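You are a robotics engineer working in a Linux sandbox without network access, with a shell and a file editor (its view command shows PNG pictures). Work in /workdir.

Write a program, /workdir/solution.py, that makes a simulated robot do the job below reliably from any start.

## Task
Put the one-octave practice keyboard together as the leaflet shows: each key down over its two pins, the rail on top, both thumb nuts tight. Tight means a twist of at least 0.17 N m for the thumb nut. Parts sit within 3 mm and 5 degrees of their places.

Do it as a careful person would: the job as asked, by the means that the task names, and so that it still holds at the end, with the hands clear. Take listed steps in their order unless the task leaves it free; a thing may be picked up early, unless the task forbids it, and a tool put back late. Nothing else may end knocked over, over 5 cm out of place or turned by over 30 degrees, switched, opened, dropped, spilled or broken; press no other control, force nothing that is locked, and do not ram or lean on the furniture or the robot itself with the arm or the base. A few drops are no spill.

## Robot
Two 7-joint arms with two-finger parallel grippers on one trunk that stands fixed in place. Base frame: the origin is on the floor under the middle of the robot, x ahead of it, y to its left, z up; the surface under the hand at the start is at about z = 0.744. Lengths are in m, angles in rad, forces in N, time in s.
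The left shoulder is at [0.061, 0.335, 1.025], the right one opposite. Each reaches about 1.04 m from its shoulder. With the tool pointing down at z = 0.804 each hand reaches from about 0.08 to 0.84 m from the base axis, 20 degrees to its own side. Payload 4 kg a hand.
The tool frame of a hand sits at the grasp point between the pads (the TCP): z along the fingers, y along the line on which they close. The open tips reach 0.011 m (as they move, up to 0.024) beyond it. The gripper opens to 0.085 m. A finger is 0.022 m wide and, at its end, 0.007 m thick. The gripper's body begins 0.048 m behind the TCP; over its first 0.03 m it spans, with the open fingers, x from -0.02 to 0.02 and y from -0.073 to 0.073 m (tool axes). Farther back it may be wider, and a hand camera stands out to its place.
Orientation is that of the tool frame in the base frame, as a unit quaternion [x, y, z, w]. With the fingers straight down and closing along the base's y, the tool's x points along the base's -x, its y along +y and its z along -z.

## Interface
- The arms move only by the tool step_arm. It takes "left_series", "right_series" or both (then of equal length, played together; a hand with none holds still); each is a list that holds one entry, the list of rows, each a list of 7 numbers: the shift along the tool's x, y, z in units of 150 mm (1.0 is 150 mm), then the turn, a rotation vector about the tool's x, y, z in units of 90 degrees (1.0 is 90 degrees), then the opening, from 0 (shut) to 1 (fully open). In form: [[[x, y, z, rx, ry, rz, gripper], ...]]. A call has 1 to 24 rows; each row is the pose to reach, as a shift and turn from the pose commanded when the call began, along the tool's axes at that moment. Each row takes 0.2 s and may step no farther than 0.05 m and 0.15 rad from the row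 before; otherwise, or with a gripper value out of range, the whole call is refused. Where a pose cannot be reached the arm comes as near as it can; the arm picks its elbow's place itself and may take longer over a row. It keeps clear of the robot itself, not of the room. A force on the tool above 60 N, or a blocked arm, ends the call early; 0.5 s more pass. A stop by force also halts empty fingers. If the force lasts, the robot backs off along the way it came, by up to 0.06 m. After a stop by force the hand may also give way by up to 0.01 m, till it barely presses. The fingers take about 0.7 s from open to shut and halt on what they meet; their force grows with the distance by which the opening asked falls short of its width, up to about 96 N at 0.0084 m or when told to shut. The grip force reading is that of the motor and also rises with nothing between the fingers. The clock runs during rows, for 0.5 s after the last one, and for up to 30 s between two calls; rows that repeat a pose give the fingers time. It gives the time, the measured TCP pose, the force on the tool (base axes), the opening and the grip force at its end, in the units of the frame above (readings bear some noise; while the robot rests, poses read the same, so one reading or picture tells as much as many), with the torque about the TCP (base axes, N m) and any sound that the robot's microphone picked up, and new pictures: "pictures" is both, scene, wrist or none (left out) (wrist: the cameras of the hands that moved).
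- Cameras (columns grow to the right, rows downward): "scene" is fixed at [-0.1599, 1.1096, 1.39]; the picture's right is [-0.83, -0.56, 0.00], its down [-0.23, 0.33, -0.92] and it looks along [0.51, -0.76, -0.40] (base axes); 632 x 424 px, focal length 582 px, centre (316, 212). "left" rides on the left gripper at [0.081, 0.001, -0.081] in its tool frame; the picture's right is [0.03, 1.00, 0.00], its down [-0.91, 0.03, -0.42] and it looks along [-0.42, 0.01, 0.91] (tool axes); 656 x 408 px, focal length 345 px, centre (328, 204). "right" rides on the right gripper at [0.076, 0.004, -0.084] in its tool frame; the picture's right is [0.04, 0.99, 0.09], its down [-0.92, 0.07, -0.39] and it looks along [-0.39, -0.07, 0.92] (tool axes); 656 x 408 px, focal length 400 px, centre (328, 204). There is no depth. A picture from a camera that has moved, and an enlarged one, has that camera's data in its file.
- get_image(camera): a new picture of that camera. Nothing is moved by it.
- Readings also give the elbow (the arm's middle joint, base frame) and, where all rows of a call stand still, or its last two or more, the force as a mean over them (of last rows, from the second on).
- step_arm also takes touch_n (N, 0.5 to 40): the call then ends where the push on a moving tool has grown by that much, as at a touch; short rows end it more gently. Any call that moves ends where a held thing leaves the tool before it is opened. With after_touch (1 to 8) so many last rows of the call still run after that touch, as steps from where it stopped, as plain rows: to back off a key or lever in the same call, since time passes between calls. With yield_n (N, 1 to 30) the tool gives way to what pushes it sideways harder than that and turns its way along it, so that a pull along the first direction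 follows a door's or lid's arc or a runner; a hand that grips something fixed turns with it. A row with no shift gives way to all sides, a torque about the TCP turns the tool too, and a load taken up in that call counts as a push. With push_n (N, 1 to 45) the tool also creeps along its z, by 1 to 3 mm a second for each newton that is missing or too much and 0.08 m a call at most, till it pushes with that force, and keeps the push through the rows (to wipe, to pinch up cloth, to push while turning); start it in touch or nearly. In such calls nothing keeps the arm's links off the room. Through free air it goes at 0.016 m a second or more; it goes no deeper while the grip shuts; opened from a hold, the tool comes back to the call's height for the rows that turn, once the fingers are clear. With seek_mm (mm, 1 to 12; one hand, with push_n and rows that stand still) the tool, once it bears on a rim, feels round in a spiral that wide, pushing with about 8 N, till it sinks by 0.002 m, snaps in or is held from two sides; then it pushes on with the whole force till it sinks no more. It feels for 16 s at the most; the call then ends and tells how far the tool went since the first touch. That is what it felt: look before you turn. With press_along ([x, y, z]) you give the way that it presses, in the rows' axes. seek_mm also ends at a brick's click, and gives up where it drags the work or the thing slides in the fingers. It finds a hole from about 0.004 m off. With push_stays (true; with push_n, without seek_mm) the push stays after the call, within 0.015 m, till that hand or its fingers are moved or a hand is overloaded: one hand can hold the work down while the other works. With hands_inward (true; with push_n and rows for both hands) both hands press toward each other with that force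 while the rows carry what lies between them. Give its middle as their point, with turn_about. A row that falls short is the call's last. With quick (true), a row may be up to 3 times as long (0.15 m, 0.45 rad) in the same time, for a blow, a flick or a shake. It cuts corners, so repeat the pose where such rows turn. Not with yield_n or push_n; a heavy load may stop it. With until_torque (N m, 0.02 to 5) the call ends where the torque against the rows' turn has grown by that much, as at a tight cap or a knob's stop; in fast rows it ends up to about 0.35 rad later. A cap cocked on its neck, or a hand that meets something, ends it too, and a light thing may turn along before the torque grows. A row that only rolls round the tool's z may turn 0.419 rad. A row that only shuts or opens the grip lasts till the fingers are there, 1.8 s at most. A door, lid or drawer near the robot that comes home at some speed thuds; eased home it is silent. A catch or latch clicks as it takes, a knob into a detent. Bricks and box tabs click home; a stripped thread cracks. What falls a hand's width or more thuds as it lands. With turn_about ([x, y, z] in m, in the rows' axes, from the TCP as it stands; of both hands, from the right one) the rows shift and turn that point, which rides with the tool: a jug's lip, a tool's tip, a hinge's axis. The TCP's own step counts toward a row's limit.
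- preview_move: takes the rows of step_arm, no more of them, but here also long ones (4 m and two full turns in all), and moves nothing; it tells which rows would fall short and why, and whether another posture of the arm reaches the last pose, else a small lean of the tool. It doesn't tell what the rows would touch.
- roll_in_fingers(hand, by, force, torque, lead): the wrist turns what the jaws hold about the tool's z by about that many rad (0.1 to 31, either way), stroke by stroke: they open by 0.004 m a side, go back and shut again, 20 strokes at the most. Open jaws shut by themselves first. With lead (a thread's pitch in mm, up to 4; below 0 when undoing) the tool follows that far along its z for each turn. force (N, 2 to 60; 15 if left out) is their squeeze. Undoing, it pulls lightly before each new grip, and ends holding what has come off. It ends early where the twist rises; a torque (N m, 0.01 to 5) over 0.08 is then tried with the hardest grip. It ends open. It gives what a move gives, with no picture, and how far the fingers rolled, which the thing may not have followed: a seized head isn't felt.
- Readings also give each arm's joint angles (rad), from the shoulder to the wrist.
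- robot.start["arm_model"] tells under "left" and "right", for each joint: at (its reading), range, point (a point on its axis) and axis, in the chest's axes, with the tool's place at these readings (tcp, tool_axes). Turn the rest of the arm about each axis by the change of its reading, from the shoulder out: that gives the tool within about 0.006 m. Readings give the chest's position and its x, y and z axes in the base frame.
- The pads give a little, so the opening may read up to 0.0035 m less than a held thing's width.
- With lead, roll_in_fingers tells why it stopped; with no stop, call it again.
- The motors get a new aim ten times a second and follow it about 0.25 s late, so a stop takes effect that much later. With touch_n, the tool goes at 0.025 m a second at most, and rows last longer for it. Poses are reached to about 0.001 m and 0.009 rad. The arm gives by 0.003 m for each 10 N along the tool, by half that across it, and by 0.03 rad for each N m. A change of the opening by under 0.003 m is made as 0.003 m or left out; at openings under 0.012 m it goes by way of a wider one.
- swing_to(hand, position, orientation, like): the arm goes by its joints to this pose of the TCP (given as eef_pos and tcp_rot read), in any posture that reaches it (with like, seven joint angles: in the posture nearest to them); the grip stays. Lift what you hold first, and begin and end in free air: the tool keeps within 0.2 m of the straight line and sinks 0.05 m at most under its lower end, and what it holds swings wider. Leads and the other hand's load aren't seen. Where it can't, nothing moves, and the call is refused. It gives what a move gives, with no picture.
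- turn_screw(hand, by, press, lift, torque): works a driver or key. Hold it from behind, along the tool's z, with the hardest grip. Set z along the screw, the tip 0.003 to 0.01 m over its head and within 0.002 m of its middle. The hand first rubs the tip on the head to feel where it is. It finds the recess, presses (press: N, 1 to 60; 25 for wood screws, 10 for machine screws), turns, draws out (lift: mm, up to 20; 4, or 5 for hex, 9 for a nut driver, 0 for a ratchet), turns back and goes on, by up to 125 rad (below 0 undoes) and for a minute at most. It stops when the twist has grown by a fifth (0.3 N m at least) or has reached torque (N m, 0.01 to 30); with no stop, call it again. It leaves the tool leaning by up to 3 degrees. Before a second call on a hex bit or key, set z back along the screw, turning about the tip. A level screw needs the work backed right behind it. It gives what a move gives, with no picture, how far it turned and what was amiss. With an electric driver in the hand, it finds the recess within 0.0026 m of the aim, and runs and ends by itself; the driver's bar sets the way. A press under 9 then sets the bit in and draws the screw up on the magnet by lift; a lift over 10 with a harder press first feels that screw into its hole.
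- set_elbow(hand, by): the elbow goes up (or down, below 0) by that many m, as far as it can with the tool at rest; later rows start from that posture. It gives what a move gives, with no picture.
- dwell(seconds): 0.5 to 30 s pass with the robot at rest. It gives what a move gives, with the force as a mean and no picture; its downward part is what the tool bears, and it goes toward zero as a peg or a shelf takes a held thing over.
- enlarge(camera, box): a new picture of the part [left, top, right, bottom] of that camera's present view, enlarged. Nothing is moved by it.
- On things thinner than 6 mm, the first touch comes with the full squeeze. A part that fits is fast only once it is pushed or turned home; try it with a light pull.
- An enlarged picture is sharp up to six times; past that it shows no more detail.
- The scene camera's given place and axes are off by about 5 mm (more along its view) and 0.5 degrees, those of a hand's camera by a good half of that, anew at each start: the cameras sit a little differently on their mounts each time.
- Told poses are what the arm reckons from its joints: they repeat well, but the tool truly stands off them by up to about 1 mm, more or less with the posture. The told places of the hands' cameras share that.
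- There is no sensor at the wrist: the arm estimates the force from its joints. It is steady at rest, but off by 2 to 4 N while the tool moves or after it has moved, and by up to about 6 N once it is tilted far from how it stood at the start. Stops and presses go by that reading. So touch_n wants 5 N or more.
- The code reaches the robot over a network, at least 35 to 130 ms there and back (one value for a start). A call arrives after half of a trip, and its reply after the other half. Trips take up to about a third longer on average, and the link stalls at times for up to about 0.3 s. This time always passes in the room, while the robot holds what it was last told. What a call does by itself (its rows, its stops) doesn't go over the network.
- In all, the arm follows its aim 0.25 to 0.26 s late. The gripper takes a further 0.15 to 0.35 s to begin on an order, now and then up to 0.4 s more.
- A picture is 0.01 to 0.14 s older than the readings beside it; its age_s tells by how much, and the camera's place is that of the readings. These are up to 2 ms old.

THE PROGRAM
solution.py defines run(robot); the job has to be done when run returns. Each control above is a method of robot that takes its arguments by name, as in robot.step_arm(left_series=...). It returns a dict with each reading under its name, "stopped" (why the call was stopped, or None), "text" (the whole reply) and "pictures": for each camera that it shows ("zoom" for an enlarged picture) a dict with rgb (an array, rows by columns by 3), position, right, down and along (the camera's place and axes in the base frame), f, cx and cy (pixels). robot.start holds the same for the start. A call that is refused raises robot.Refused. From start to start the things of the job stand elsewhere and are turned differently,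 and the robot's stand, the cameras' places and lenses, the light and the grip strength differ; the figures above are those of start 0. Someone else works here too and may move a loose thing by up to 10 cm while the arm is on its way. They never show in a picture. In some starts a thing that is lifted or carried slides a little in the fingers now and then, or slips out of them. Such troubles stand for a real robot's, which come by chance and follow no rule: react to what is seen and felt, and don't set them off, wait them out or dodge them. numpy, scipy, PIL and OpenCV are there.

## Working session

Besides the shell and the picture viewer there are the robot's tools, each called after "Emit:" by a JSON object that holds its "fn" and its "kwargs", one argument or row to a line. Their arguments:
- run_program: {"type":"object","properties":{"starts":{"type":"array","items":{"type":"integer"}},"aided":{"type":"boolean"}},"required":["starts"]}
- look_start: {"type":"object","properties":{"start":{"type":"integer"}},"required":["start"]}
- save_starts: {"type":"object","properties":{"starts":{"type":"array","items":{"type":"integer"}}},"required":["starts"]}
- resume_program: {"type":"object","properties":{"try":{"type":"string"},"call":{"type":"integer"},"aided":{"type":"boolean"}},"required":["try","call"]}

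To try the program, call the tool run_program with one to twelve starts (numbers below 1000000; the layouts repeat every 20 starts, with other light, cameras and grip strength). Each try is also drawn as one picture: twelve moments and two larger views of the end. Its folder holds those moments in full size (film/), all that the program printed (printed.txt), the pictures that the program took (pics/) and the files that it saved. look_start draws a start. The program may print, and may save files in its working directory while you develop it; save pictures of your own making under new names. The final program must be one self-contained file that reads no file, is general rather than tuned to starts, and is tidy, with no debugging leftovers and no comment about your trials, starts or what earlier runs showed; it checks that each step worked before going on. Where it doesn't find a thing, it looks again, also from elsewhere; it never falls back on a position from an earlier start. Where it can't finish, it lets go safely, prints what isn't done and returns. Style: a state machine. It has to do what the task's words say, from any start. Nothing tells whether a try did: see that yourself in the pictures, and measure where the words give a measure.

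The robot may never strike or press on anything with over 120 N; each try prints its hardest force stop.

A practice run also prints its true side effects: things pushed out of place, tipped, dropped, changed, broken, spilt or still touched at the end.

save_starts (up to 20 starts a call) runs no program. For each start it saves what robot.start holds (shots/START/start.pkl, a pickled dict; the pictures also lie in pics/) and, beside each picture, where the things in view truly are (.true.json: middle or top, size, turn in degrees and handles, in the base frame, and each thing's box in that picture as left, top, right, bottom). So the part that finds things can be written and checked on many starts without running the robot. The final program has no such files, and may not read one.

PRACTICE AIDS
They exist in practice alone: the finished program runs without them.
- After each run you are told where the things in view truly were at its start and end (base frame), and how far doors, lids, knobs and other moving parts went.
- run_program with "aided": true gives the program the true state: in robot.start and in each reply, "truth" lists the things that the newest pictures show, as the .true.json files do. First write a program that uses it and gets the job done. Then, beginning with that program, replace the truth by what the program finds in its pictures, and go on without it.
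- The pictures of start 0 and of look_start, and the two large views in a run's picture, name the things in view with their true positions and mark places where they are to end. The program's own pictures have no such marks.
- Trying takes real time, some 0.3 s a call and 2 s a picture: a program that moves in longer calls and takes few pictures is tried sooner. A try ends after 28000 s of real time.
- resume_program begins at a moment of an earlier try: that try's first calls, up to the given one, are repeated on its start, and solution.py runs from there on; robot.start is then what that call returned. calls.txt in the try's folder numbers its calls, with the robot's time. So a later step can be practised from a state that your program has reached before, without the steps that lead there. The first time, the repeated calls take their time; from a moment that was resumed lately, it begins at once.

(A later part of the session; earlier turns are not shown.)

```bash
cd /workdir && cat src/00_head.py src/10_shapes.py src/20_view.py
```

```text
"""Assembles the one-octave practice keyboard: twelve keys, the rail and two thumb nuts.

The parts are found in the hand cameras' pictures by fitting their shapes to colours and edges. The
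cameras are calibrated on the keyboard frame. A state machine then takes the parts in the leaflet's
order, measures each in the fingers, sets it on its pins or studs and checks that it sits there.
"""
import colorsys
import itertools
from collections import Counter, namedtuple
from enum import Enum
from functools import cached_property

import cv2
import numpy as np
from scipy import ndimage
from scipy.spatial.transform import Rotation

MM = 0.001
X, Y, Z = np.eye(3)
RANDOM = np.random.default_rng(0)


# ---------------------------------------------------------------------------------------- geometry

def unit(v):
    return v / np.maximum(np.linalg.norm(v, axis=-1, keepdims=True), 1e-12)


def turn(vector):
    """The rotation matrix of a rotation vector (or of an array of them)."""
    return Rotation.from_rotvec(vector).as_matrix()


def rotvec(matrix):
    return Rotation.from_matrix(matrix).as_rotvec()


def wrap(angle):
    return (angle + np.pi) % (2 * np.pi) - np.pi


def heading(v):
    return np.arctan2(v[1], v[0])


def mm(*values):
    return np.array(values, float) * MM


class Pose:
    """A rigid placement: the axes R and the origin p."""

    def __init__(self, R=None, p=(0, 0, 0)):
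        self.R = np.eye(3) if R is None else np.array(R, float)
        self.p = np.array(p, float)

    def __call__(self, points):
        return points @ self.R.T + self.p

    def __matmul__(self, other):
        return Pose(self.R @ other.R, self(other.p))

    def inv(self):
        return Pose(self.R.T, -self.p @ self.R)

    def shifted(self, by):
        return Pose(self.R, self.p + by)

    def turned(self, vector, about=None):
        about = self.p if about is None else about
        R = turn(vector)
        return Pose(R @ self.R, about + R @ (self.p - about))

    def minus(self, other):
        """The shift and the turn that lead from the other pose to this one."""
        return np.r_[self.p - other.p, rotvec(self.R @ other.R.T)]

    def plus(self, step):
        return Pose(turn(step[3:]) @ self.R, self.p + step[:3])


# ------------------------------------------------------------------------------------------- parts
# Sizes are in mm at scale 1. x runs from the front of the keyboard to its rear and is 0 at the
# balance pins, y runs to the left, z up from a part's underside.

WOOD, WHITE, BLACK, BROWN, BRASS, FELT, SHADED_WOOD, TABLE, DARK = range(9)

HEAD_PITCH = 22.63
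PIN_Y = np.r_[3.5 - (np.arange(5) + 0.5) * 3 / 5, 0.5 - (np.arange(7) + 0.5) * 4 / 7] * HEAD_PITCH
WHITE_SEATS = dict(C=0, D=2, E=4, F=5, G=7, A=9, B=11)
HEAD_Y = {note: (3 - k) * HEAD_PITCH - PIN_Y[seat] for k, (note, seat) in enumerate(WHITE_SEATS.items())}
WEIGHT_X = dict(C=87.6, D=85.6, E=83.7, F=81.8, G=79.8, A=77.9, B=75.9, black=82.0)
STICKER_X = -135.7
STICKER_HUE = dict(C=359, D=30, E=54, F=129, G=189, A=229, B=290)
REAR_PIN_X, PIN_TOP, BED, CHEEK_TOP = 106.0, 57.0, 24.3, 42.0
STUD_X, STUD_Y, STUD_TOP, THREAD_TOP = -22.9, 90.55, 70.6, 64.3
KEY_HALF, KEY_TOP, RAIL_TOP, NUT_RADIUS, NUT_TOP, COLLAR = 6.0, 15.1, 17.0, 11.7, 14.1, 4.5


class Shape:
    """What a part looks like: points along its edges, spots on its faces, and solid boxes, the main one first."""

    def __init__(self, telltale):
        self.telltale, self.edges, self.spots, self.boxes = telltale, [], [], []

    def edge(self, a, b, face, other_face, radius=0.0):
        a, b = np.array(a, float), np.array(b, float)
        count = int(np.ceil(1.3 * np.linalg.norm(b - a) ** 0.6))
        for t in np.arange(1, count + 1) / (count + 1):
            self.edges.append(np.r_[(a + (b - a) * t) * MM, unit(b - a), face, other_face, radius * MM])

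    def outline(self, x, y, z, faces=(Z, Z, Z, Z), up=Z):
        corners = [(x[0], y[0], z), (x[1], y[0], z), (x[1], y[1], z), (x[0], y[1], z)]
        for k in range(4):
            self.edge(corners[k], corners[(k + 1) % 4], up, faces[k])

    def stripe(self, x, y, z):
        for at in x:
            self.edge((at, y[0], z), (at, y[1], z), Z, Z)

    def ring(self, x, y, z, radius, count, up=Z, solid=False):
        for angle in np.arange(count) * 2 * np.pi / count:
            out = np.array([np.cos(angle), np.sin(angle), 0])
            self.edges.append(np.r_[mm(x, y, z) + out * radius * MM, np.cross(Z, out), up, out if solid else up, 0])

    def rod(self, x, y, z, radius):
        for side in (-radius, radius):
            self.edge((x, y, z[0]), (x, y, z[1]), Z, -Z, side)

    def paint(self, material, xs, ys, zs, face=Z):
        for point in itertools.product(*map(np.atleast_1d, (xs, ys, zs))):
            self.spots.append(np.r_[mm(*point), face, material])

    def coat(self, material, xs, y, z):
        """Spots along the middle of the four long faces of a box."""
        for side, k in ((-1, 0), (1, 1)):
            self.paint(material, xs, y[k], np.mean(z), Y * side)
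            self.paint(material, xs, np.mean(y), z[k], Z * side)

    def solid(self, x, y, z):
        self.boxes.append(np.transpose([x, y, z]) * MM)

    def box(self, x, y, z):
        self.solid(x, y, z)
        self.outline(x, y, z[1], (-Y, X, Y, -X))
        if z[0] == 0:
            self.outline(x, y, 0, (-Y, X, Y, -X), -Z)
        for i, j in itertools.product((0, 1), repeat=2):
            self.edge((x[i], y[j], z[0]), (x[i], y[j], z[1]), X * (2 * i - 1), Y * (2 * j - 1))

    def slot(self, x, half, top):
        for z, up in ((top, Z), (0, -Z)):
            self.outline((x - half, x + half), (-2.05, 2.05), z, (up,) * 4, up)

    def done(self):
        self.edges, self.spots, self.boxes = map(np.array, (self.edges, self.spots, self.boxes))
        return self

    def joined(self, other, pose):
        """This shape with the colours and the solids of another one that sits on it."""
        both = Shape(self.telltale)
        both.edges = self.edges
        both.spots = np.r_[self.spots, np.c_[pose(other.spots[:, :3]), other.spots[:, 3:6] @ pose.R.T, other.spots[:, 6]]]
        both.boxes = np.r_[self.boxes, np.sort(pose(other.boxes), axis=1)]
        return both

    @cached_property
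    def skin(self):
        return surface_points(self.boxes)


def surface_points(boxes, spacing=4 * MM):
    points = []
    for low, high in boxes:
        grid = np.stack(np.meshgrid(*(np.linspace(a, b, int((b - a) / spacing) + 2) for a, b in zip(low, high))), -1)
        points.append(grid[((grid == low) | (grid == high)).any(-1)])
    return np.concatenate(points)


def box_distance(points, boxes):
    """How far each point is from the nearest of the boxes; below 0 inside one."""
    out = np.maximum(boxes[:, 0] - points[..., None, :], points[..., None, :] - boxes[:, 1])
    return (np.linalg.norm(np.maximum(out, 0), axis=-1) + np.minimum(out.max(-1), 0)).min(-1)


def key_shape(name):
    shape = Shape(BLACK if name == "black" else WHITE)
    width, height, weight = (-KEY_HALF, KEY_HALF), (0, KEY_TOP), WEIGHT_X[name]
    if name == "black":
        cap = np.linspace(-96, -35, 7)
        shape.box((-104, 115.3), width, height)
        shape.solid((-100, -31.9), (-4.8, 4.8), (KEY_TOP - 0.5, 26.6))
        shape.outline((-99.1, -31.9), (-4.8, 4.8), 26.6, (-Y, X, Y, -X))
        shape.stripe([-31.9], width, KEY_TOP)
        shape.paint(BLACK, cap, 0, 26.6)
        shape.paint(WOOD, cap, 0, 0, -Z)
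        for side in (-1, 1):
            shape.edge((-31.9, KEY_HALF * side, 0), (-31.9, KEY_HALF * side, KEY_TOP), Y * side, Y * side)
            shape.edge((-31.9, 4.8 * side, KEY_TOP), (-31.9, 4.8 * side, 26.6), X, Y * side)
            shape.paint(BLACK, cap, KEY_HALF * side, 9, Y * side)
        shape.slot(0, 2.7, KEY_TOP)
    else:
        y, head = HEAD_Y[name], [-146, -124, -117, -110]
        shape.box((-106.3, 115.3), width, height)
        shape.box((-148.9, -105.8), (y - 10.7, y + 10.7), height)
        shape.box((-12.5, 12.5), width, (KEY_TOP - 0.5, 24.7))
        shape.stripe([-29.8], width, KEY_TOP)
        shape.ring(STICKER_X, y, KEY_TOP, 7.0, 12)
        shape.coat(WHITE, head, (y - 10.7, y + 10.7), height)
        shape.paint(WHITE, head, y + np.copysign(8.3, y), 0, -Z)
        shape.paint(WHITE, np.linspace(-96, -33, 6), 0, KEY_TOP)
        shape.slot(0, 2.7, 24.7)
    shape.box((weight - 11.3, weight + 11.3), (-5.2, 5.2), (KEY_TOP - 0.5, 22.5))
    shape.coat(BRASS, weight + np.array([-7, 0, 7]), (-5.2, 5.2), (KEY_TOP, 22.5))
    shape.coat(WOOD, [-24, -18, 18, 30, 42, 54], width, height)
    shape.slot(REAR_PIN_X, 4.0, KEY_TOP)
    return shape.done()


def rail_shape():
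    shape = Shape(BROWN)
    shape.box((-100.1, 100.1), (-7.1, 7.1), (0, RAIL_TOP))
    shape.coat(BROWN, np.r_[-97, np.linspace(-80, 80, 9), 97], (-7.1, 7.1), (0, RAIL_TOP))
    for x, (z, up) in itertools.product((-STUD_Y, STUD_Y), ((0, -Z), (RAIL_TOP, Z))):
        shape.ring(x, 0, z, 3.4, 12, up)
    return shape.done()


def nut_shape():
    shape = Shape(BRASS)
    for x, y in ((11.1, 3.5), (8.3, 8.3), (3.5, 11.1)):
        shape.solid((-x, x), (-y, y), (COLLAR, NUT_TOP))
    shape.solid((-4.2, 4.2), (-4.2, 4.2), (0, NUT_TOP))
    shape.rod(0, 0, (COLLAR, NUT_TOP), NUT_RADIUS)
    shape.rod(0, 0, (0, COLLAR), 6.0)
    shape.ring(0, 0, 0, 6.0, 16, -Z, solid=True)
    for z, bore_z, up in ((COLLAR, 0, -Z), (NUT_TOP, NUT_TOP, Z)):
        shape.ring(0, 0, z, NUT_RADIUS, 31, up, solid=True)
        shape.ring(0, 0, bore_z, 3.2, 16, up)
    for angle in np.arange(10) * np.pi / 5:
        out = np.array([np.cos(angle), np.sin(angle), 0])
        shape.paint(BRASS, *out[:2] * NUT_RADIUS, [7, 11], out)
        shape.paint(BRASS, *out[:2] * 8, NUT_TOP)
        shape.paint(BRASS, *out[:2] * 9, COLLAR, -Z)
    return shape.done()


def frame_shape():
    shape = Shape(FELT)
    inside, across = (-80.4, 80.4), np.linspace(-66, 66, 5)
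    shape.solid((-160, 119), (-81, 81), (0, 16))
    for side in (-1, 1):
        shape.box((-159.8, 118.5), sorted((80.4 * side, 99.7 * side)), (0, CHEEK_TOP))
        shape.paint(BROWN, np.linspace(-150, 110, 7), 90 * side, CHEEK_TOP)
        shape.rod(STUD_X, STUD_Y * side, (CHEEK_TOP, STUD_TOP - 1), 2.9)
        shape.ring(STUD_X, STUD_Y * side, STUD_TOP, 2.1, 10)
        shape.solid((STUD_X - 2.1, STUD_X + 2.1), (STUD_Y * side - 2.1, STUD_Y * side + 2.1), (CHEEK_TOP, STUD_TOP))
    for x, z in (((-142.2, -127.8), 18.8), ((-100.5, -88.5), 19.6), ((95.3, 115.3), 22.9)):
        shape.stripe(x, inside, z)
        shape.paint(FELT, x[0] + 6, across, z)
    shape.stripe((-8.4, 8.4), inside, 21.9)
    shape.stripe((-160, -150.8), inside, 22.9)
    shape.paint(WOOD, [-114, -75, -35, 35, 75], across[::2], 16)
    for y in PIN_Y:
        shape.ring(0, y, 23.4, 4.9, 10)
        for x, top in ((0, PIN_TOP), (REAR_PIN_X, 51.1)):
            shape.rod(x, y, (BED, top - 2), 1.55)
            shape.ring(x, y, top, 0.75, 4)
            shape.solid((x - 1.2, x + 1.2), (y - 1.2, y + 1.2), (16, top))
    for y in np.arange(-3, 4) * HEAD_PITCH:
        shape.outline((-159.5, -152.3), (y - 6.9, y + 6.9), 22.9)
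    return shape.done()


def board_shape(rib_end):
    """A board with two ribs, on which parts are laid out."""
    shape = Shape(WOOD)
    shape.box((-139, 139), (-153.5, 153.5), (0.1, 7.8))
    for side in (-1, 1):
        shape.box((69.5 * side - 1.6, 69.5 * side + 4.6), (rib_end, 143.7), (7.3, 15.5))
        for material, beyond, z in ((WOOD, -25, 7.8), (WOOD, -6, 7.8), (TABLE, 9, 0), (TABLE, 25, 0)):
            shape.paint(material, (139 + beyond) * side, np.linspace(-120, 120, 6), z)
            shape.paint(material, np.linspace(-110, 110, 6), (153.5 + beyond) * side, z)
    return shape.done()


SHAPES = {name: key_shape(name) for name in WEIGHT_X}
SHAPES.update(rail=rail_shape(), nut=nut_shape(), frame=frame_shape())
SHAPES.update(left_board=board_shape(-143.7), right_board=board_shape(-100.3))


class Part:
    """A shape at a place. All parts share the scale that is measured on the frame."""

    def __init__(self, name, pose, scale, shape=None, certainty=0.0):
        self.name, self.pose, self.scale, self.certainty = name, pose, scale, certainty
        self.shape = shape or SHAPES[name]

    def at(self, pose):
        return Part(self.name, pose, self.scale, self.shape)

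    @cached_property
    def skin(self):
        return self.pose(self.shape.skin * self.scale)

    def point(self, x, y, z):
        return self.pose(mm(x, y, z) * self.scale)

    def hides(self, points, eye):
        """Which of the points lie behind this part as seen from the eye."""
        back = self.pose.inv()
        start = back(points)[:, None] / self.scale
        way = back(eye) / self.scale - start + 1e-12
        near = (self.shape.boxes[:, 0] + 0.2 * MM - start) / way
        far = (self.shape.boxes[:, 1] - 0.2 * MM - start) / way
        return (np.maximum(np.minimum(near, far).max(2), 0) < np.maximum(near, far).min(2)).any(1)

    def distance(self, other):
        """How far the other part's surface is from this part; below 0 where it reaches into it."""
        return box_distance(self.pose.inv()(other.skin), self.shape.boxes * self.scale).min()

    def overlaps(self, other, share):
        """Whether more than that share of this part's core lies in the other part."""
        low, high = self.shape.boxes.transpose(1, 0, 2)
        core = (low + high) / 2 + np.linspace(-0.45, 0.45, 9)[:, None, None] * (high - low) * X
        core = (other.pose.inv() @ self.pose)(core * self.scale)
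        return np.mean(box_distance(core, other.shape.boxes * other.scale) < 1.5 * MM) > share


# ---------------------------------------------------------------------------------------- pictures

# For each material the mean and the spread of log(red / green), log(blue / green) and log(brightness).
LOOKS = np.float32([[0.16, -0.30, 0.05, 0.07, 0.12, 0.20], [0.00, -0.01, 0.33, 0.05, 0.05, 0.18],
                    [-0.02, 0.03, -0.90, 0.06, 0.07, 0.40], [0.20, -0.11, -0.48, 0.08, 0.09, 0.22],
                    [0.18, -0.98, 0.14, 0.09, 0.27, 0.22], [0.75, 0.07, -0.70, 0.17, 0.13, 0.28],
                    [0.27, -0.50, -0.90, 0.11, 0.20, 0.40], [-0.25, 0.18, -0.20, 0.13, 0.12, 0.30]])


def fingertip(gap):
    """How far the fingertips reach beyond the TCP at this opening."""
    return 0.024 - 0.013 * ((gap - 0.01) / 0.075) ** 2


def finger_boxes(gap):
    """Pads, finger backs and links as boxes (low corner, high corner) in the tool frame."""
    boxes = np.array([[(-11, 0, -40), (11, 7.5, 0)], [(-8, 7, -45), (8, 15, -7)],
                      [(-15, 0, -70), (15, 33, -42)], [(-20, 0, -130), (20, 58, -68)]]) * MM
    boxes += [0, gap / 2, fingertip(gap)]
    return np.concatenate([boxes, np.sort(boxes * [1, -1, 1], axis=1)])


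def sample(image, pixels, how=cv2.INTER_LINEAR):
    """The image's values at an array of pixel positions."""
    flat = pixels.reshape(-1, 2).astype(np.float32)
    grid = np.resize(flat, (len(flat) // 512 + 1, 512, 2))
    values = cv2.remap(image, grid, None, how, borderMode=cv2.BORDER_REPLICATE)
    return values.reshape(-1, *image.shape[2:])[:len(flat)].reshape(pixels.shape[:-1] + image.shape[2:])


def told_pose(picture):
    axes = np.transpose([picture["right"], picture["down"], picture["along"]])
    return Pose(Rotation.from_matrix(axes).as_matrix(), picture["position"])


class Camera:
    """A hand camera: its told place on the tool, and how it truly sits against that."""

    def __init__(self, mount):
        self.mount, self.error = mount, Pose()


class View:
    """One picture of a hand camera."""

    def __init__(self, picture, camera, gap):
        self.camera, self.gap, self.told = camera, gap, told_pose(picture)
        self.f, self.centre = picture["f"], np.array([picture["cx"], picture["cy"]]) - 0.5
        self.image = cv2.GaussianBlur(np.float32(picture["rgb"]), (0, 0), 0.7)
        self.level = np.percentile(self.image.mean(2), 75)
        self.place()

    def place(self, nudge=np.zeros(6)):
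        """Sets the camera's pose from its calibration, and masks the fingers and the border."""
        self.pose = (self.told @ self.camera.error).plus(nudge)
        self.tool = self.pose @ (self.camera.mount @ self.camera.error).inv()
        self.free = np.zeros(self.image.shape[:2], np.uint8)
        self.free[3:-3, 3:-3] = 1
        for box in finger_boxes(self.gap):
            corners = np.array(list(itertools.product(*(box + [[-0.7 * MM], [0.7 * MM]]).T)))
            pixels = self.project(self.tool(corners))[0]
            cv2.fillConvexPoly(self.free, cv2.convexHull(np.int32(pixels)), 0)

    @cached_property
    def materials(self):
        """For each material, a map of how well the pixels agree with it, from -1 to 1."""
        red, green, blue = np.log((self.image + 12) / np.float32(self.level + 12)).transpose(2, 0, 1)
        colour = np.array([red - green, blue - green, (red + green) / 2])
        odds = np.array([(1 + (((colour - look[:3]) / look[3:]) ** 2).sum(0) / 8) ** -5.5 / look[3:].prod() ** 0.6
                         for look in LOOKS[:, :, None, None]])
        odds /= odds.sum(0)
        odds[WOOD] += 0.5 * odds[SHADED_WOOD]
        dark = np.maximum(odds[BLACK], np.clip((-0.7 - colour[2]) / 0.4, 0, 1) ** 3)
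        return 2 * np.array([*odds, dark]) ** 0.35 - 1

    @cached_property
    def grain(self):
        """Edge strength and direction at each pixel, as a complex number with twice the edge's angle."""
        slope = cv2.Sobel(self.image, -1, 1, 0) + 1j * cv2.Sobel(self.image, -1, 0, 1)
        return -(slope ** 2).sum(2) / ((np.abs(slope) ** 2).sum(2) + np.float32(0.5 * self.level) ** 2)

    def project(self, points):
        local = (points - self.pose.p) @ self.pose.R
        depth = np.maximum(local[..., 2], 0.005)
        return local[..., :2] * (self.f / depth)[..., None] + self.centre, depth

    def rays(self, pixels):
        flat = (pixels - self.centre) / self.f
        return np.concatenate([flat, np.ones_like(flat[..., :1])], axis=-1) @ self.pose.R.T

    def on_level(self, pixels, z):
        rays = self.rays(pixels)
        return self.pose.p + rays * (z - self.pose.p[2]) / np.minimum(rays[..., 2:], -0.05)

    def shows(self, points, parts=()):
        seen = sample(self.free, self.project(points)[0], cv2.INTER_NEAREST) > 0
        for part in parts:
            seen[seen] = ~part.hides(points[seen], self.pose.p)
        return seen


def visible_edges(part, view, others=()):
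    """The part's edge points that the view shows, and the edges' directions there."""
    points, along, face, other_face, radius = np.split(part.shape.edges, [3, 6, 9, 12], axis=1)
    sight = unit(part.pose.inv()(view.pose.p) / part.scale - points)
    facing = np.maximum((sight * face).sum(1), (sight * other_face).sum(1)) > 0.1
    points = part.pose((points + radius * unit(np.cross(along, sight))) * part.scale)[facing]
    seen = view.shows(points, [part, *others])
    return points[seen], along[facing][seen] @ part.pose.R.T


def visible_spots(part, view, others=()):
    """The part's spots that the view shows, and their materials. Flanks tell only that black is dark."""
    spots, face, material = np.split(part.shape.spots, [3, 6], axis=1)
    spots, face, material = part.pose(spots * part.scale), face @ part.pose.R.T, material[:, 0].astype(int)
    lit, facing = face[:, 2] > 0.5, (unit(view.pose.p - spots) * face).sum(1) > 0.25
    seen = (lit | (material == BLACK)) & facing & view.shows(spots, [part, *others])
    return spots[seen], np.where(lit, material, DARK)[seen]


def match_edges(part, view, reach, others=()):
    """Looks for the part's edges within reach of where they should show.

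    Gives the edge points, how their offsets change as they move (pixels per m), their offsets
    (pixels) and weights, which are 0 where no edge shows.
    """
    points, along = visible_edges(part, view, others)
    if not len(points):
        return points, points, np.zeros(0), np.zeros(0)
    pixels, depth = view.project(points)
    tangent = unit(view.project(points + along * 1e-4)[0] - pixels)
    normal = tangent[:, ::-1] * [1, -1]
    slope = np.c_[normal * view.f, -((pixels - view.centre) * normal).sum(1)] @ view.pose.R.T / depth[:, None]
    span = np.clip(reach * view.f / depth, 1.2, 30)
    steps = np.arange(-int(2.5 * span.max()) - 2, int(2.5 * span.max()) + 3) / 2
    line = pixels[:, None] + steps[:, None] * normal[:, None]
    profile = sum(sample(view.image, line + k * tangent[:, None], cv2.INTER_CUBIC) for k in (-0.7, 0.7)) / 2
    contrast = np.linalg.norm(profile[:, 2:] - profile[:, :-2], axis=2) / view.level
    before, here, after, steps = contrast[:, :-2], contrast[:, 1:-1], contrast[:, 2:], steps[2:-2]
    peak = (here > before) & (here >= after) & (here > 0.035) & (sample(view.free, line[:, 2:-2]) > 0)
    merit = peak * np.sqrt(here) * np.exp(-(steps / span[:, None]) ** 2)
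    best = np.arange(len(points)), merit.argmax(1)
    offset = steps[best[1]] + 0.25 * (before - after)[best] / np.minimum((before - 2 * here + after)[best], -1e-6)
    weight = peak[best] * np.minimum(here[best] / 0.15, 1) / (np.maximum(span / 3, 0.5) ** 2 + offset ** 2)
    return points, slope, np.where(peak[best], offset, 99.0), weight


def fit(part, views, reaches, leeway, others=(), guess=None):
    """The part moved so that its edges lie on those in the views.

    The reaches (mm) narrow from round to round; leeway tells how far it may shift (mm) and turn
    (mrad) from the guess, along and about the base axes.
    """
    guess, stiffness = guess or part.pose, mm(*leeway) ** -2
    for reach in mm(*reaches):
        normal, pull = np.diag(stiffness), stiffness * guess.minus(part.pose)
        for view in views:
            points, slope, offset, weight = match_edges(part, view, reach, others)
            rows = np.c_[slope, np.cross(points - part.pose.p, slope)]
            normal += rows.T @ (rows * weight[:, None]) / 4
            pull += rows.T @ (weight * offset) / 4
        part = part.at(part.pose.plus(np.linalg.solve(normal, pull)))
    return part


def support(part, views, others=()):
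    """The share of the part's visible edge points that lie on an edge in the views."""
    hits = []
    for view in views:
        _, slope, offset, _ = match_edges(part, view, 0.7 * MM, others)
        hits.extend(np.abs(offset) < np.maximum(0.8, 0.45 * MM * np.linalg.norm(slope, axis=1)))
    return np.sum(hits) / (len(hits) + 10)


def likeness(part, view, R, p, others=()):
    """How well colours and edges in the view agree with the part at each of many poses like its own."""
    spots, materials = visible_spots(part, view, others)
    edges, along = visible_edges(part, view, others)
    axes = np.float32(view.pose.R.T @ R).reshape(-1, 3)
    points = np.float32(part.pose.inv()(np.r_[spots, edges]))
    local = (axes @ points.T).reshape(len(R), 3, -1) + np.float32(view.pose.inv()(p))[:, :, None]
    flat = local[:, :2] / np.maximum(local[:, 2:], 0.005)
    height, width = view.free.shape
    column, row = (np.clip(flat[:, k] * view.f + float(view.centre[k] + 0.5), 0, size - 1).astype(int)
                   for k, size in enumerate((width, height)))
    index, count = row * width + column, len(spots)
    free = view.free.take(index)
    colours = view.materials.take(index[:, :count] + materials * height * width)
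    way = (axes @ np.float32(along @ part.pose.R).T).reshape(len(R), 3, -1)
    way = way[:, :2] - way[:, 2:] * flat[:, :, count:]
    way = (way[:, 0] - 1j * way[:, 1]) ** 2
    lines = (view.grain.take(index[:, count:]) * way).real / (np.abs(way) + 1e-9)
    return ((colours * free[:, :count]).sum(1) / (count + 4)
            + 2 * (lines * free[:, count:]).sum(1) / (len(edges) + 20)) / 3


def search(part, views, spread, others=(), rounds=6):
    """The best of random poses near the part's, drawn ever closer (mm and mrad, along its own axes)."""
    spread, merit = mm(*spread), 0.0
    for _ in range(rounds):
        steps = RANDOM.normal(size=(200, 6)) * spread * (RANDOM.random((200, 6)) < 0.7)
        steps[0] = 0
        R, p = part.pose.R @ turn(steps[:, 3:]), part.pose(steps[:, :3])
        merits = sum(likeness(part, view, R, p, others) for view in views)
        best = merits.argmax()
        part, merit, spread = part.at(Pose(R[best], p[best])), merits[best], spread * 0.7
    return part, merit


def calibrate(views, sightings):
    """Fits the frame's pose and scale together with how the cameras truly sit on the hands.

    The sightings are the frame as each view shows it by itself.
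    """
    frame = sightings[0].at(Pose(turn(Z * heading(sightings[0].pose.R[:, 0])), sightings[0].pose.p))
    cameras = list(dict.fromkeys(view.camera for view in views))
    leeway = [(50, 50, 50, 1, 1, 200)] + [(4, 4, 4, 6, 6, 6)] * len(cameras) + [(0.4,) * 3 + (0.8,) * 3] * len(views)
    stiffness = np.r_[mm(*np.ravel(leeway)), 0.03] ** -2
    total = np.zeros(len(stiffness))
    sums = total[6:-1].reshape(-1, 6)
    for view, seen, nudge in zip(views, sightings, sums[len(cameras):]):
        nudge[:] = (frame.pose @ seen.pose.inv() @ view.pose).minus(view.told)
        view.place(nudge)
    for reach in mm(1.5, 2, 2, 1.5, 1, 1, 1):
        normal, pull = np.diag(stiffness), -stiffness * total
        for k, view in enumerate(views):
            points, slope, offset, weight = match_edges(frame, view, reach)
            arm, lever = points - frame.pose.p, np.cross(points - view.pose.p, slope)
            rows = np.zeros((len(points), len(leeway), 6))
            rows[:, 0] = np.c_[slope, np.cross(arm, slope)]
            rows[:, 1 + cameras.index(view.camera)] = -np.c_[slope @ view.pose.R, lever @ view.pose.R]
            rows[:, 1 + len(cameras) + k] = -np.c_[slope, lever]
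            rows = np.c_[rows.reshape(len(points), 6 * len(leeway)), (slope * arm).sum(1)]
            normal += rows.T @ (rows * weight[:, None]) / 10
            pull += rows.T @ (weight * offset) / 10
        step = np.linalg.solve(normal, pull)
        total += step
        frame = Part("frame", frame.pose.plus(step[:6]), frame.scale * (1 + step[-1]))
        for camera, error in zip(cameras, sums):
            camera.error = Pose().plus(error)
        for view, nudge in zip(views, sums[len(cameras):]):
            view.place(nudge)
    return frame
```

```bash
cd /workdir && cat src/25_find.py src/30_hand.py
```

```text
# ----------------------------------------------------------------------------------- finding parts

def sure_from(part):
    """The quality from which a sighting counts. The plainer the part looks, the more it takes."""
    if part.name == "rail" and abs(part.pose.R[2, 2]) < 0.8:
        return 0.86
    return 0.66 if part.name in ("rail", "nut") else 0.62


def beyond_doubt(part):
    return part.certainty > sure_from(part) + 0.14


def guesses(name, scale, view, roll, material, heights, count=4000):
    """Random poses that put a material of the part on pixels of it, and the points where it then lies."""
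    odds = cv2.erode(np.maximum(view.materials[material] - 0.2, 0) ** 2 * view.free, np.ones((3, 3)))
    patches = ndimage.label(odds)[0].ravel()
    odds = odds.ravel() / np.sqrt(np.bincount(patches)[patches] + 300) + 1e-12
    rows, columns = np.divmod(RANDOM.choice(len(odds), count, p=odds / odds.sum()), view.free.shape[1])
    grain = ndimage.uniform_filter(view.grain, 19)[rows, columns] ** 0.5
    pixels, z = np.c_[columns, rows], RANDOM.uniform(*heights, (count, 1))
    anchors = view.on_level(pixels, z)
    way = view.on_level(pixels + np.c_[grain.real, grain.imag], z) - anchors
    half_turns = RANDOM.choice({"frame": (0.5, 1.5), "nut": np.arange(0, 2, 0.125)}.get(name, (0, 1)), count)
    lying = turn(X * roll)
    R = turn(np.outer(heading(way.T) + RANDOM.normal(0, 0.03, count) + np.pi * half_turns, Z)) @ lying
    spots = SHAPES[name].spots[SHAPES[name].spots[:, 6] == material]
    upward = spots[:, 3:6] @ lying[2]
    on_top = spots[upward > upward.max() - 0.3, :3] * scale
    p = anchors - np.einsum("nij,nj->ni", R, RANDOM.choice(on_top, count))
    return R, p, R @ on_top.mean(0) + p


def upturned_guesses(scale, view, table):
    """Poses of a key on its back that put its two slots on dark dots, and the points midway between them."""
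    grey, line = view.image.mean(2), np.ones((1, 15), np.uint8)
    strokes = (line, line.T, np.eye(11, dtype=np.uint8), np.eye(11, dtype=np.uint8)[::-1].copy())
    darkness = np.min([cv2.morphologyEx(grey, cv2.MORPH_BLACKHAT, stroke) for stroke in strokes], axis=0)
    darkness = cv2.GaussianBlur(darkness, (0, 0), 1.5) * view.free
    peaks = np.argsort(darkness * (darkness == ndimage.maximum_filter(darkness, 9)), axis=None)[-80:]
    dots = view.on_level(np.transpose(np.divmod(peaks, grey.shape[1])[::-1]), table + 0.045) - view.pose.p
    balance, rear = (dots[k] for k in np.nonzero(1 - np.eye(len(dots))))
    nearer = REAR_PIN_X * MM * scale / np.linalg.norm(rear - balance, axis=1, keepdims=True)
    fitting = np.argsort(np.abs(np.log(nearer[:, 0])))[:1500]
    balance, rear = (view.pose.p + (ends * nearer)[fitting] for ends in (balance, rear))
    return turn(np.outer(heading((rear - balance).T), Z)) @ turn(X * np.pi), balance, (balance + rear) / 2


def rough_likeness(name, scale, view, roll, R, p):
    """The likeness of poses all over the view, going by what shows of the part in the view's middle."""
    lying = turn(Z * heading(view.pose.R[:, 0])) @ turn(X * roll)
    return likeness(Part(name, Pose(lying, view.on_level(view.centre, np.median(p[:, 2]))), scale), view, R, p)


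def sight_frame(frame, view):
    """The frame as this view alone shows it, near where it is expected."""
    frame, _ = search(frame, [view], (8, 8, 12, 10, 10, 25), rounds=8)
    return fit(frame, [view], (3, 3, 2, 2, 1.5, 1, 1), (20, 20, 20, 20, 20, 50))


def find_frame(view, table):
    R, p, _ = guesses("frame", 1.0, view, 0, FELT, (table, table + 0.045))
    merits = rough_likeness("frame", 1.0, view, 0, R, p)
    found = [sight_frame(Part("frame", Pose(R[k], p[k]), 1.0), view) for k in np.argsort(-merits)[:3]]
    return max(found, key=lambda frame: support(frame, [view]))


def find_board(side, frame, views):
    """The board on that side of the frame, or None if the views do not show it."""
    beside = Part("left_board" if side > 0 else "right_board", frame.pose @ Pose(p=mm(-30, 300 * side, 0)), frame.scale)
    if not in_sight(beside, views, frame):
        return None
    found = [search(beside, views, (50, 40, 0, 0, 0, 150), [frame], rounds=10)[0] for _ in range(3)]
    found = [fit(board, views, (3, 2, 1.5, 1), (10, 10, 0.5, 1, 1, 50), [frame]) for board in found]
    board = max(found, key=lambda board: support(board, views, [frame]))
    return board if quality(board, views, [frame]) > 0.35 else None


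def sticker_notes(key, views, others=()):
    """The notes that the colour of a white key's sticker may stand for: all, where no view shows it."""
    y = HEAD_Y[key.name]
    patch = np.array([key.point(STICKER_X + dx, y + dy, KEY_TOP) for dx in range(-4, 5) for dy in range(-4, 5)])
    plain = key.point(-115, y, KEY_TOP)
    tints = []
    for view in views:
        if unit(view.pose.p - plain) @ key.pose.R[:, 2] > 0.35 and view.shows(np.r_[patch, [plain]], others).all():
            tint = sample(view.image, view.project(patch)[0]) / sample(view.image + 1, view.project(plain)[0])
            tints.append(tint[np.argsort(np.ptp(tint, axis=1))[-25:]].mean(0))
    hue, saturation, _ = colorsys.rgb_to_hsv(*np.median(tints or [np.ones(3)], axis=0))
    return [note for note, own in STICKER_HUE.items() if saturation < 0.2 or abs(wrap(np.radians(own - 360 * hue))) < 0.7]


def settle(part, views, others, wanted):
    """The part fitted closely from a rough pose, with its certainty and, if it is a white key, its note."""
    spread = (4, 4, 4, 100, 100, 200) if part.name == "nut" else (8, 3, 3, 200, 30, 30)
    part, _ = search(part, views, spread, others, rounds=4)
    names = sticker_notes(part, views, others) if part.name in STICKER_HUE else [part.name]
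    results = []
    for name in [name for name in names if name in wanted] or names:
        near, _ = search(Part(name, part.pose, part.scale), views, np.multiply(spread, 0.6), others, rounds=4)
        results.append(fit(near, views, (2, 1.5, 1, 1), (6, 6, 6, 200, 200, 200), others))
        results[-1].certainty = quality(results[-1], views, others)
    return max(results, key=lambda result: result.certainty)


def refine(part, views, others):
    """The part fitted to close views. Its depth and its slope are the least sure, so several are tried."""
    tilt, depth = 1 if part.name == "nut" else 30, views[-1].tool.R[:, 2]
    hinge = np.cross(depth, part.pose.R[:, 0]) * tilt * MM
    starts = [search(part, views, (2, 2, 2, 0, 0, 5), others, rounds=3)[0]]
    starts += [part.at(part.pose.turned(hinge * slope).shifted(depth * deeper))
               for slope in (0, -1.4, 1.4) for deeper in mm(0, -4, 4)]
    fits = [fit(start, views, (2, 2, 1.5, 1, 1, 0.7), (3, 3, 3, tilt, tilt, 30), others, part.pose) for start in starts]
    return max(fits, key=lambda fitted: support(fitted, views, others))


def drooped(part, grip, views):
    """A held part as it hangs in the views: it may have swivelled between the jaws."""
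    pivot = part.pose(grip.middle)
    turns = turn(np.outer(np.linspace(-0.6, 0.6, 241), part.pose.R @ grip.tool.R[:, 1]))
    R, p = turns @ part.pose.R, pivot + turns @ (part.pose.p - pivot)
    best = likeness(part, views[-1], R, p).argmax()
    starts = [search(part.at(Pose(R[best], p[best])), views, (3, 3, 3, 50, 30, 30))[0] for _ in range(3)]
    fits = [fit(start, views, (2, 2, 1.5, 1, 1), (4, 4, 4, 50, 50, 50)) for start in [part] + starts]
    return max(fits, key=lambda fitted: support(fitted, views))


def colour_match(part, views, others, required=()):
    """How well each of the part's materials shows where it should, from 0 to 1."""
    agreement = {material: [] for material in required}
    for view in views:
        spots, materials = visible_spots(part, view, others)
        columns, rows = np.rint(view.project(spots)[0]).astype(int).T
        for material, value in zip(materials, view.materials[materials, rows, columns]):
            agreement.setdefault(BLACK if material == DARK else material, []).append((value + 1) / 2)
    return np.prod([min(1, 0.2 + 1.3 * np.mean(values)) if values else 0.8 for values in agreement.values()])


def quality(part, views, others):
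    """How surely the views show the part at its place, by its edges and its colours, from 0 to 1."""
    return support(part, views, others) * colour_match(part, views, others, [part.shape.telltale])


def in_sight(part, views, frame):
    return max(view.shows(part.skin[::25], [frame]).mean() for view in views) > 0.7


def rolls(name, leaning=False):
    """The turns about its length with which a part may lie: on each face and, if asked for, leaning."""
    quarters = {"rail": [0, 1], "nut": [0, 1, 2]}.get(name, [0, 1, -1, 2])
    return np.array(quarters + [quarter + 0.5 for quarter in quarters if leaning]) * np.pi / 2


def rolled(part, roll):
    """The part lying on another face, with its upper face where it was."""
    core = part.shape.boxes[0] * part.scale
    along = unit(np.cross(Z, part.pose.R[:, 2]) + 1e-6 * X) if part.name == "nut" else part.pose.R[:, 0]
    across = unit(np.cross(Z, along))
    R = np.transpose([along, across, np.cross(along, across)]) @ turn(X * roll)
    rise = (core[1] - core[0])[[np.abs(part.pose.R[2]).argmax(), np.abs(R[2]).argmax()]] @ [0.5, -0.5]
    return part.at(Pose(R, part.pose(core.mean(0)) - R @ core.mean(0) + Z * rise))


def squared_up(part):
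    """A nut or the rail with its axes chosen the usual way; both look the same in several."""
    R = part.pose.R
    if part.name == "nut":
        axis = Z * np.sign(R[2, 2]) if abs(R[2, 2]) > 0.985 else R[:, 2]
        level = unit(np.cross(Z, axis) + 1e-6 * X)
        R = np.transpose([level, np.cross(axis, level), axis])
    elif part.name == "rail" and R[2, 2] < -0.7:
        R = R @ turn(X * np.pi)
    middle = part.shape.boxes[0].mean(0) * part.scale
    return Part(part.name, Pose(R, part.pose(middle) - R @ middle), part.scale, certainty=part.certainty)


def candidates(name, frame, views):
    """Rough sightings of a part, the likeliest first, each with the eye and the point that gave it away."""
    table, scale, pool = frame.pose.p[2], frame.scale, []
    is_key = name in WEIGHT_X
    for view in views:
        batches = [(roll, guesses(name, scale, view, roll, material, (table + 0.012, table + 0.07)))
                   for roll in rolls(name) for material in [SHAPES[name].telltale] + [BRASS] * is_key]
        if is_key:
            batches.append((np.pi, upturned_guesses(scale, view, table)))
        for roll, (R, p, anchors) in batches:
            merits, pixels = rough_likeness(name, scale, view, roll, R, p), view.project(anchors)[0]
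            while merits.max() > 0.28:
                k = merits.argmax()
                merit = merits[k] * {0: 1.6, np.pi: 1.15}.get(roll, 1)
                pool.append((merit, Part(name, Pose(R[k], p[k]), scale), view.pose.p, anchors[k]))
                merits[np.linalg.norm(pixels - pixels[k], axis=1) < 14] = 0
    return [entry[1:] for entry in sorted(pool, key=lambda entry: -entry[0])[:600]]


def ranged(part, eye, anchor, views, table):
    """One view tells neither the distance nor the slope of a part: the best of them by all views."""
    ray = (anchor - eye) / (anchor - eye)[2]
    slope, z = (grid.ravel() for grid in np.meshgrid(np.linspace(-0.4, 0.4, 21), np.arange(5, 85, 2.5) * MM))
    tilts = turn(np.outer(slope, unit(np.cross(ray, part.pose.R[:, 0]))))
    R, p = tilts @ part.pose.R, anchor + np.outer(table + z - anchor[2], ray) + tilts @ (part.pose.p - anchor)
    best = (sum(likeness(part, view, R, p) for view in views) - 0.2 * np.abs(slope)).argmax()
    return part.at(Pose(R[best], p[best]))


def find_parts(wanted, frame, views, others):
    """Sure and doubtful sightings of the wanted parts (a count by name), which are all of one kind."""
    table, solids = frame.pose.p[2], [frame] + others
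    name = min(wanted, key=lambda name: abs(HEAD_Y.get(name, 0)))
    sure, doubtful, tried = [], [], 0
    for part, eye, anchor in candidates(name, frame, views):
        unseen = wanted - Counter(part.name for part in sure if beyond_doubt(part))
        if not unseen or len(sure) > sum(wanted.values()) or tried >= len(sure) + 36:
            break
        below = eye + (anchor - eye) * (table - eye[2]) / (anchor - eye)[2]
        if any(thing.hides(below[None], eye).all() for thing in sure + others):
            continue
        part = ranged(part, eye, anchor, views, table)
        if any(part.overlaps(thing, 0.5) for thing in sure + solids):
            continue
        tried += 1
        part = settle(part, views, solids, unseen)
        if part.certainty > 0.3 and (part.pose.R[2, 2] < 0.9 or part.certainty < 0.72):
            on_each_face = [settle(rolled(part, roll), views, solids, unseen) for roll in rolls(name, leaning=True)]
            part = max([part] + on_each_face, key=lambda part: part.certainty)
        if not any(part.overlaps(thing, 0.15) for thing in sure + solids) and part.skin[:, 2].min() > table - 0.006:
            is_sure = part.certainty > sure_from(part) and in_sight(part, views, frame)
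            (sure if is_sure else doubtful).append(squared_up(part))
    doubtful.sort(key=lambda part: -part.certainty)
    return sure, [part for part in doubtful if part.certainty > sure_from(part) - 0.27]


# ------------------------------------------------------------------------------------------- hands

WRIST = 0.31
WIDEST = 0.085


class Setback(Exception):
    """Something did not go as expected, and the robot has to take stock again."""


class Slip(Setback):
    """The held part has left the fingers."""


class Stuck(Setback):
    """The arm has run into a joint's limit."""


def facing_down(yaw, pitch=0.0):
    """Tool axes with the fingers down and the camera toward the heading; pitch raises its view."""
    return turn(Z * yaw) @ turn(Y * pitch) @ np.diag([1.0, -1.0, -1.0])


def plumb(tool):
    """The tool swung straight down under its wrist, at the same height."""
    hinge = np.cross(tool.R[:, 2], -Z)
    hanging = tool.turned(unit(hinge) * np.arccos(-tool.R[2, 2]), tool(-Z * WRIST))
    return Pose(hanging.R, [*hanging.p[:2], tool.p[2]])


class Hand:
    """One arm with its gripper and camera."""

    def __init__(self, robot, name):
        self.robot, self.name = robot, name
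        self.side = 1 if name == "left" else -1
        self.shoulder = np.add(robot.start["arm_model"][name]["point"][1], robot.start["chest position"])
        self.home = Pose(facing_down(0), self.shoulder + [0.4, 0.22 * self.side, 0.055])
        self.read(robot.start)
        self.camera = Camera(self.pose.inv() @ told_pose(robot.start["pictures"][name]))
        self.opening, self.gripping = WIDEST, False

    def read(self, reply):
        self.reply = reply
        self.pose = self.aim = Pose(Rotation.from_quat(reply[self.name + "_tcp_rot"]).as_matrix(),
                                    reply[self.name + "_eef_pos"])
        self.gap = reply[self.name + "_finger_gap"]
        self.joints = np.array(reply[self.name + "_joint angles"])

    def stretch(self, pose):
        return np.linalg.norm(pose(-Z * WRIST) - self.shoulder)

    def reaches(self, pose, stretch=0.71):
        """Whether the arm gets there with its elbow up and bent."""
        length = self.stretch(pose)
        along = (pose(-Z * WRIST) - self.shoulder) / length
        if not 0.25 < length < stretch or heading(along) * self.side < -1.15:
            return False
        bend = np.arccos((0.314 ** 2 + length ** 2 - 0.421 ** 2) / (2 * 0.314 * length))
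        forearm = along * np.cos(bend) - unit(Z - along * along[2]) * np.sin(bend)
        return forearm @ pose.R[:, 2] > np.cos(1.95)

    def play(self, poses, **options):
        """Runs through the poses in one call, and tells whether the tool got to the last one."""
        steps = [self.aim.inv() @ pose for pose in poses]
        rows = [[*step.p / 0.15, *rotvec(step.R) / (np.pi / 2), np.clip(self.opening / WIDEST, 0, 1)] for step in steps]
        self.read(self.robot.step_arm(**{self.name + "_series": [np.array(rows).tolist()]}, **options))
        miss = self.pose.minus(poses[-1])
        arrived = not self.reply["stopped"] and np.linalg.norm(miss[:3]) < 0.005 and np.linalg.norm(miss[3:]) < 0.025
        if arrived and "push_n" not in options:
            self.aim = poses[-1].plus(0.35 * miss)
        if self.gripping and (self.gap < self.opening + 0.002 or "left the tool" in (self.reply["stopped"] or "")):
            self.gripping = False
            raise Slip("the part slipped out of the fingers")
        return arrived

    def path(self, goals, stride):
        """Poses along straight ways through the goals, turning the way round that the wrist allows."""
        poses, start, roll = [], self.aim, self.joints[6]
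        for goal in goals:
            q = Rotation.from_matrix(goal.R @ start.R.T).as_quat()
            spin = wrap(2 * np.arctan2(q[2], q[3]))
            swept = wrap(heading(goal(-Z * WRIST) - self.shoulder) - heading(start(-Z * WRIST) - self.shoulder))
            if abs(spin) > 0.6 and abs(roll - self.side * (spin - swept)) > np.pi:
                spin += self.side * np.copysign(2 * np.pi, roll - self.side * (spin - swept))
            tilt = rotvec(turn(-Z * spin) @ goal.R @ start.R.T)
            count = int(max(np.linalg.norm(goal.p - start.p) / stride, (abs(spin) + np.linalg.norm(tilt)) / 0.12)) + 1
            for t in np.arange(1, count + 1) / count:
                R = turn(Z * spin * t) @ turn(tilt * t) @ start.R
                wrist_straight = (R - (1 - t) * start.R - t * goal.R)[:, 2] * [WRIST, WRIST, 0]
                pose = Pose(R, start.p + (goal.p - start.p) * t + wrist_straight)
                step = pose.minus(poses[-1] if poses else start)
                poses += [pose.plus(-step / 2), pose] if np.linalg.norm(step[:3]) > 0.045 else [pose]
            start, roll = goal, roll - self.side * (spin - swept)
        return poses

    def move(self, *goals, stride=0.03, **options):
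        poses = self.path(goals, stride)
        return all(self.play(poses[k:k + 24], **options) for k in range(0, len(poses), 24))

    def go(self, *goals, stride=0.03):
        """A move through free air that has to succeed."""
        for goal in goals:
            if np.abs(goal.minus(self.aim)).max() < 1e-4 or self.move(goal, stride=stride):
                continue
            if self.reply["stopped"] or not self.move(goal, stride=stride):
                raise Setback(self.reply["stopped"]) if self.reply["stopped"] else Stuck("the arm does not get there")

    def swing(self, goal, **options):
        orientation = Rotation.from_matrix(goal.R).as_quat().tolist()
        self.read(self.robot.swing_to(hand=self.name, position=goal.p.tolist(), orientation=orientation, **options))

    @property
    def wound_up(self):
        """Whether the shoulder or the wrist is turned backward, which keeps the arm from reaching across."""
        return abs(self.joints[0]) > (1.7 if self.joints[1] > 0 else 1.0) or self.joints[5] < 0

    def unwind(self):
        """Goes home high above the table and takes the usual posture there.

        With the upper arm upright and the wrist straight, these joints turn while the tool hardly moves.
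        """
        upright = Pose(self.home.R, self.shoulder + (self.home.p - self.shoulder) * [0.8, 0.8, 1])
        self.move(Pose(self.aim.R, [*self.aim.p[:2], self.home.p[2]]))
        if not self.move(upright) and self.pose.p[2] > self.home.p[2] - 0.05:
            self.swing(upright)
        self.go(upright)
        self.read(self.robot.set_elbow(hand=self.name, by=0.3))
        if self.joints[5] < 0:
            wrist = upright(-Z * WRIST)
            hinge = unit(np.cross(wrist - self.shoulder, Z))
            self.go(upright.turned(hinge * (abs(self.joints[5]) - 0.2), wrist))
        self.swing(self.aim, like=[-0.5, 0.15, 0.0, self.joints[3], 0.0, abs(self.joints[5]), 0.5])
        self.go(self.home)

    def feel(self, goal, force=8):
        """Moves slowly until the goal or a touch, and gives the distance that is left."""
        self.move(goal, stride=0.005, touch_n=force)
        return np.linalg.norm(self.pose.p - goal.p)

    def set_fingers(self, opening):
        self.opening, self.gripping = opening, False
        self.play([self.aim] * 4)

    def squeeze(self, width):
        self.set_fingers(width - 0.0075)
        self.gripping = -0.0036 < self.gap - width < 0.0025
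        return self.gripping

    def snap(self):
        self.play([self.aim], pictures="wrist")
        pictures = self.reply["pictures"] or self.robot.get_image(camera=self.name)["pictures"]
        return View(pictures[self.name], self.camera, self.gap)

    def viewpoint(self, target, distance, yaw, pitch=-0.3):
        """A pose within reach from which the camera shows the target."""
        R = facing_down(yaw, pitch)
        pose = Pose(R, target - R @ self.camera.mount(unit(Z - 0.1 * Y) * distance))
        toward_shoulder = unit(np.cross(target - self.shoulder, Z))
        leaning = (pose.turned(toward_shoulder * angle, target) for angle in sorted(np.arange(-0.4, 0.8, 0.05), key=abs))
        return next((pose for pose in leaning if self.reaches(pose, 0.69)), None)
```

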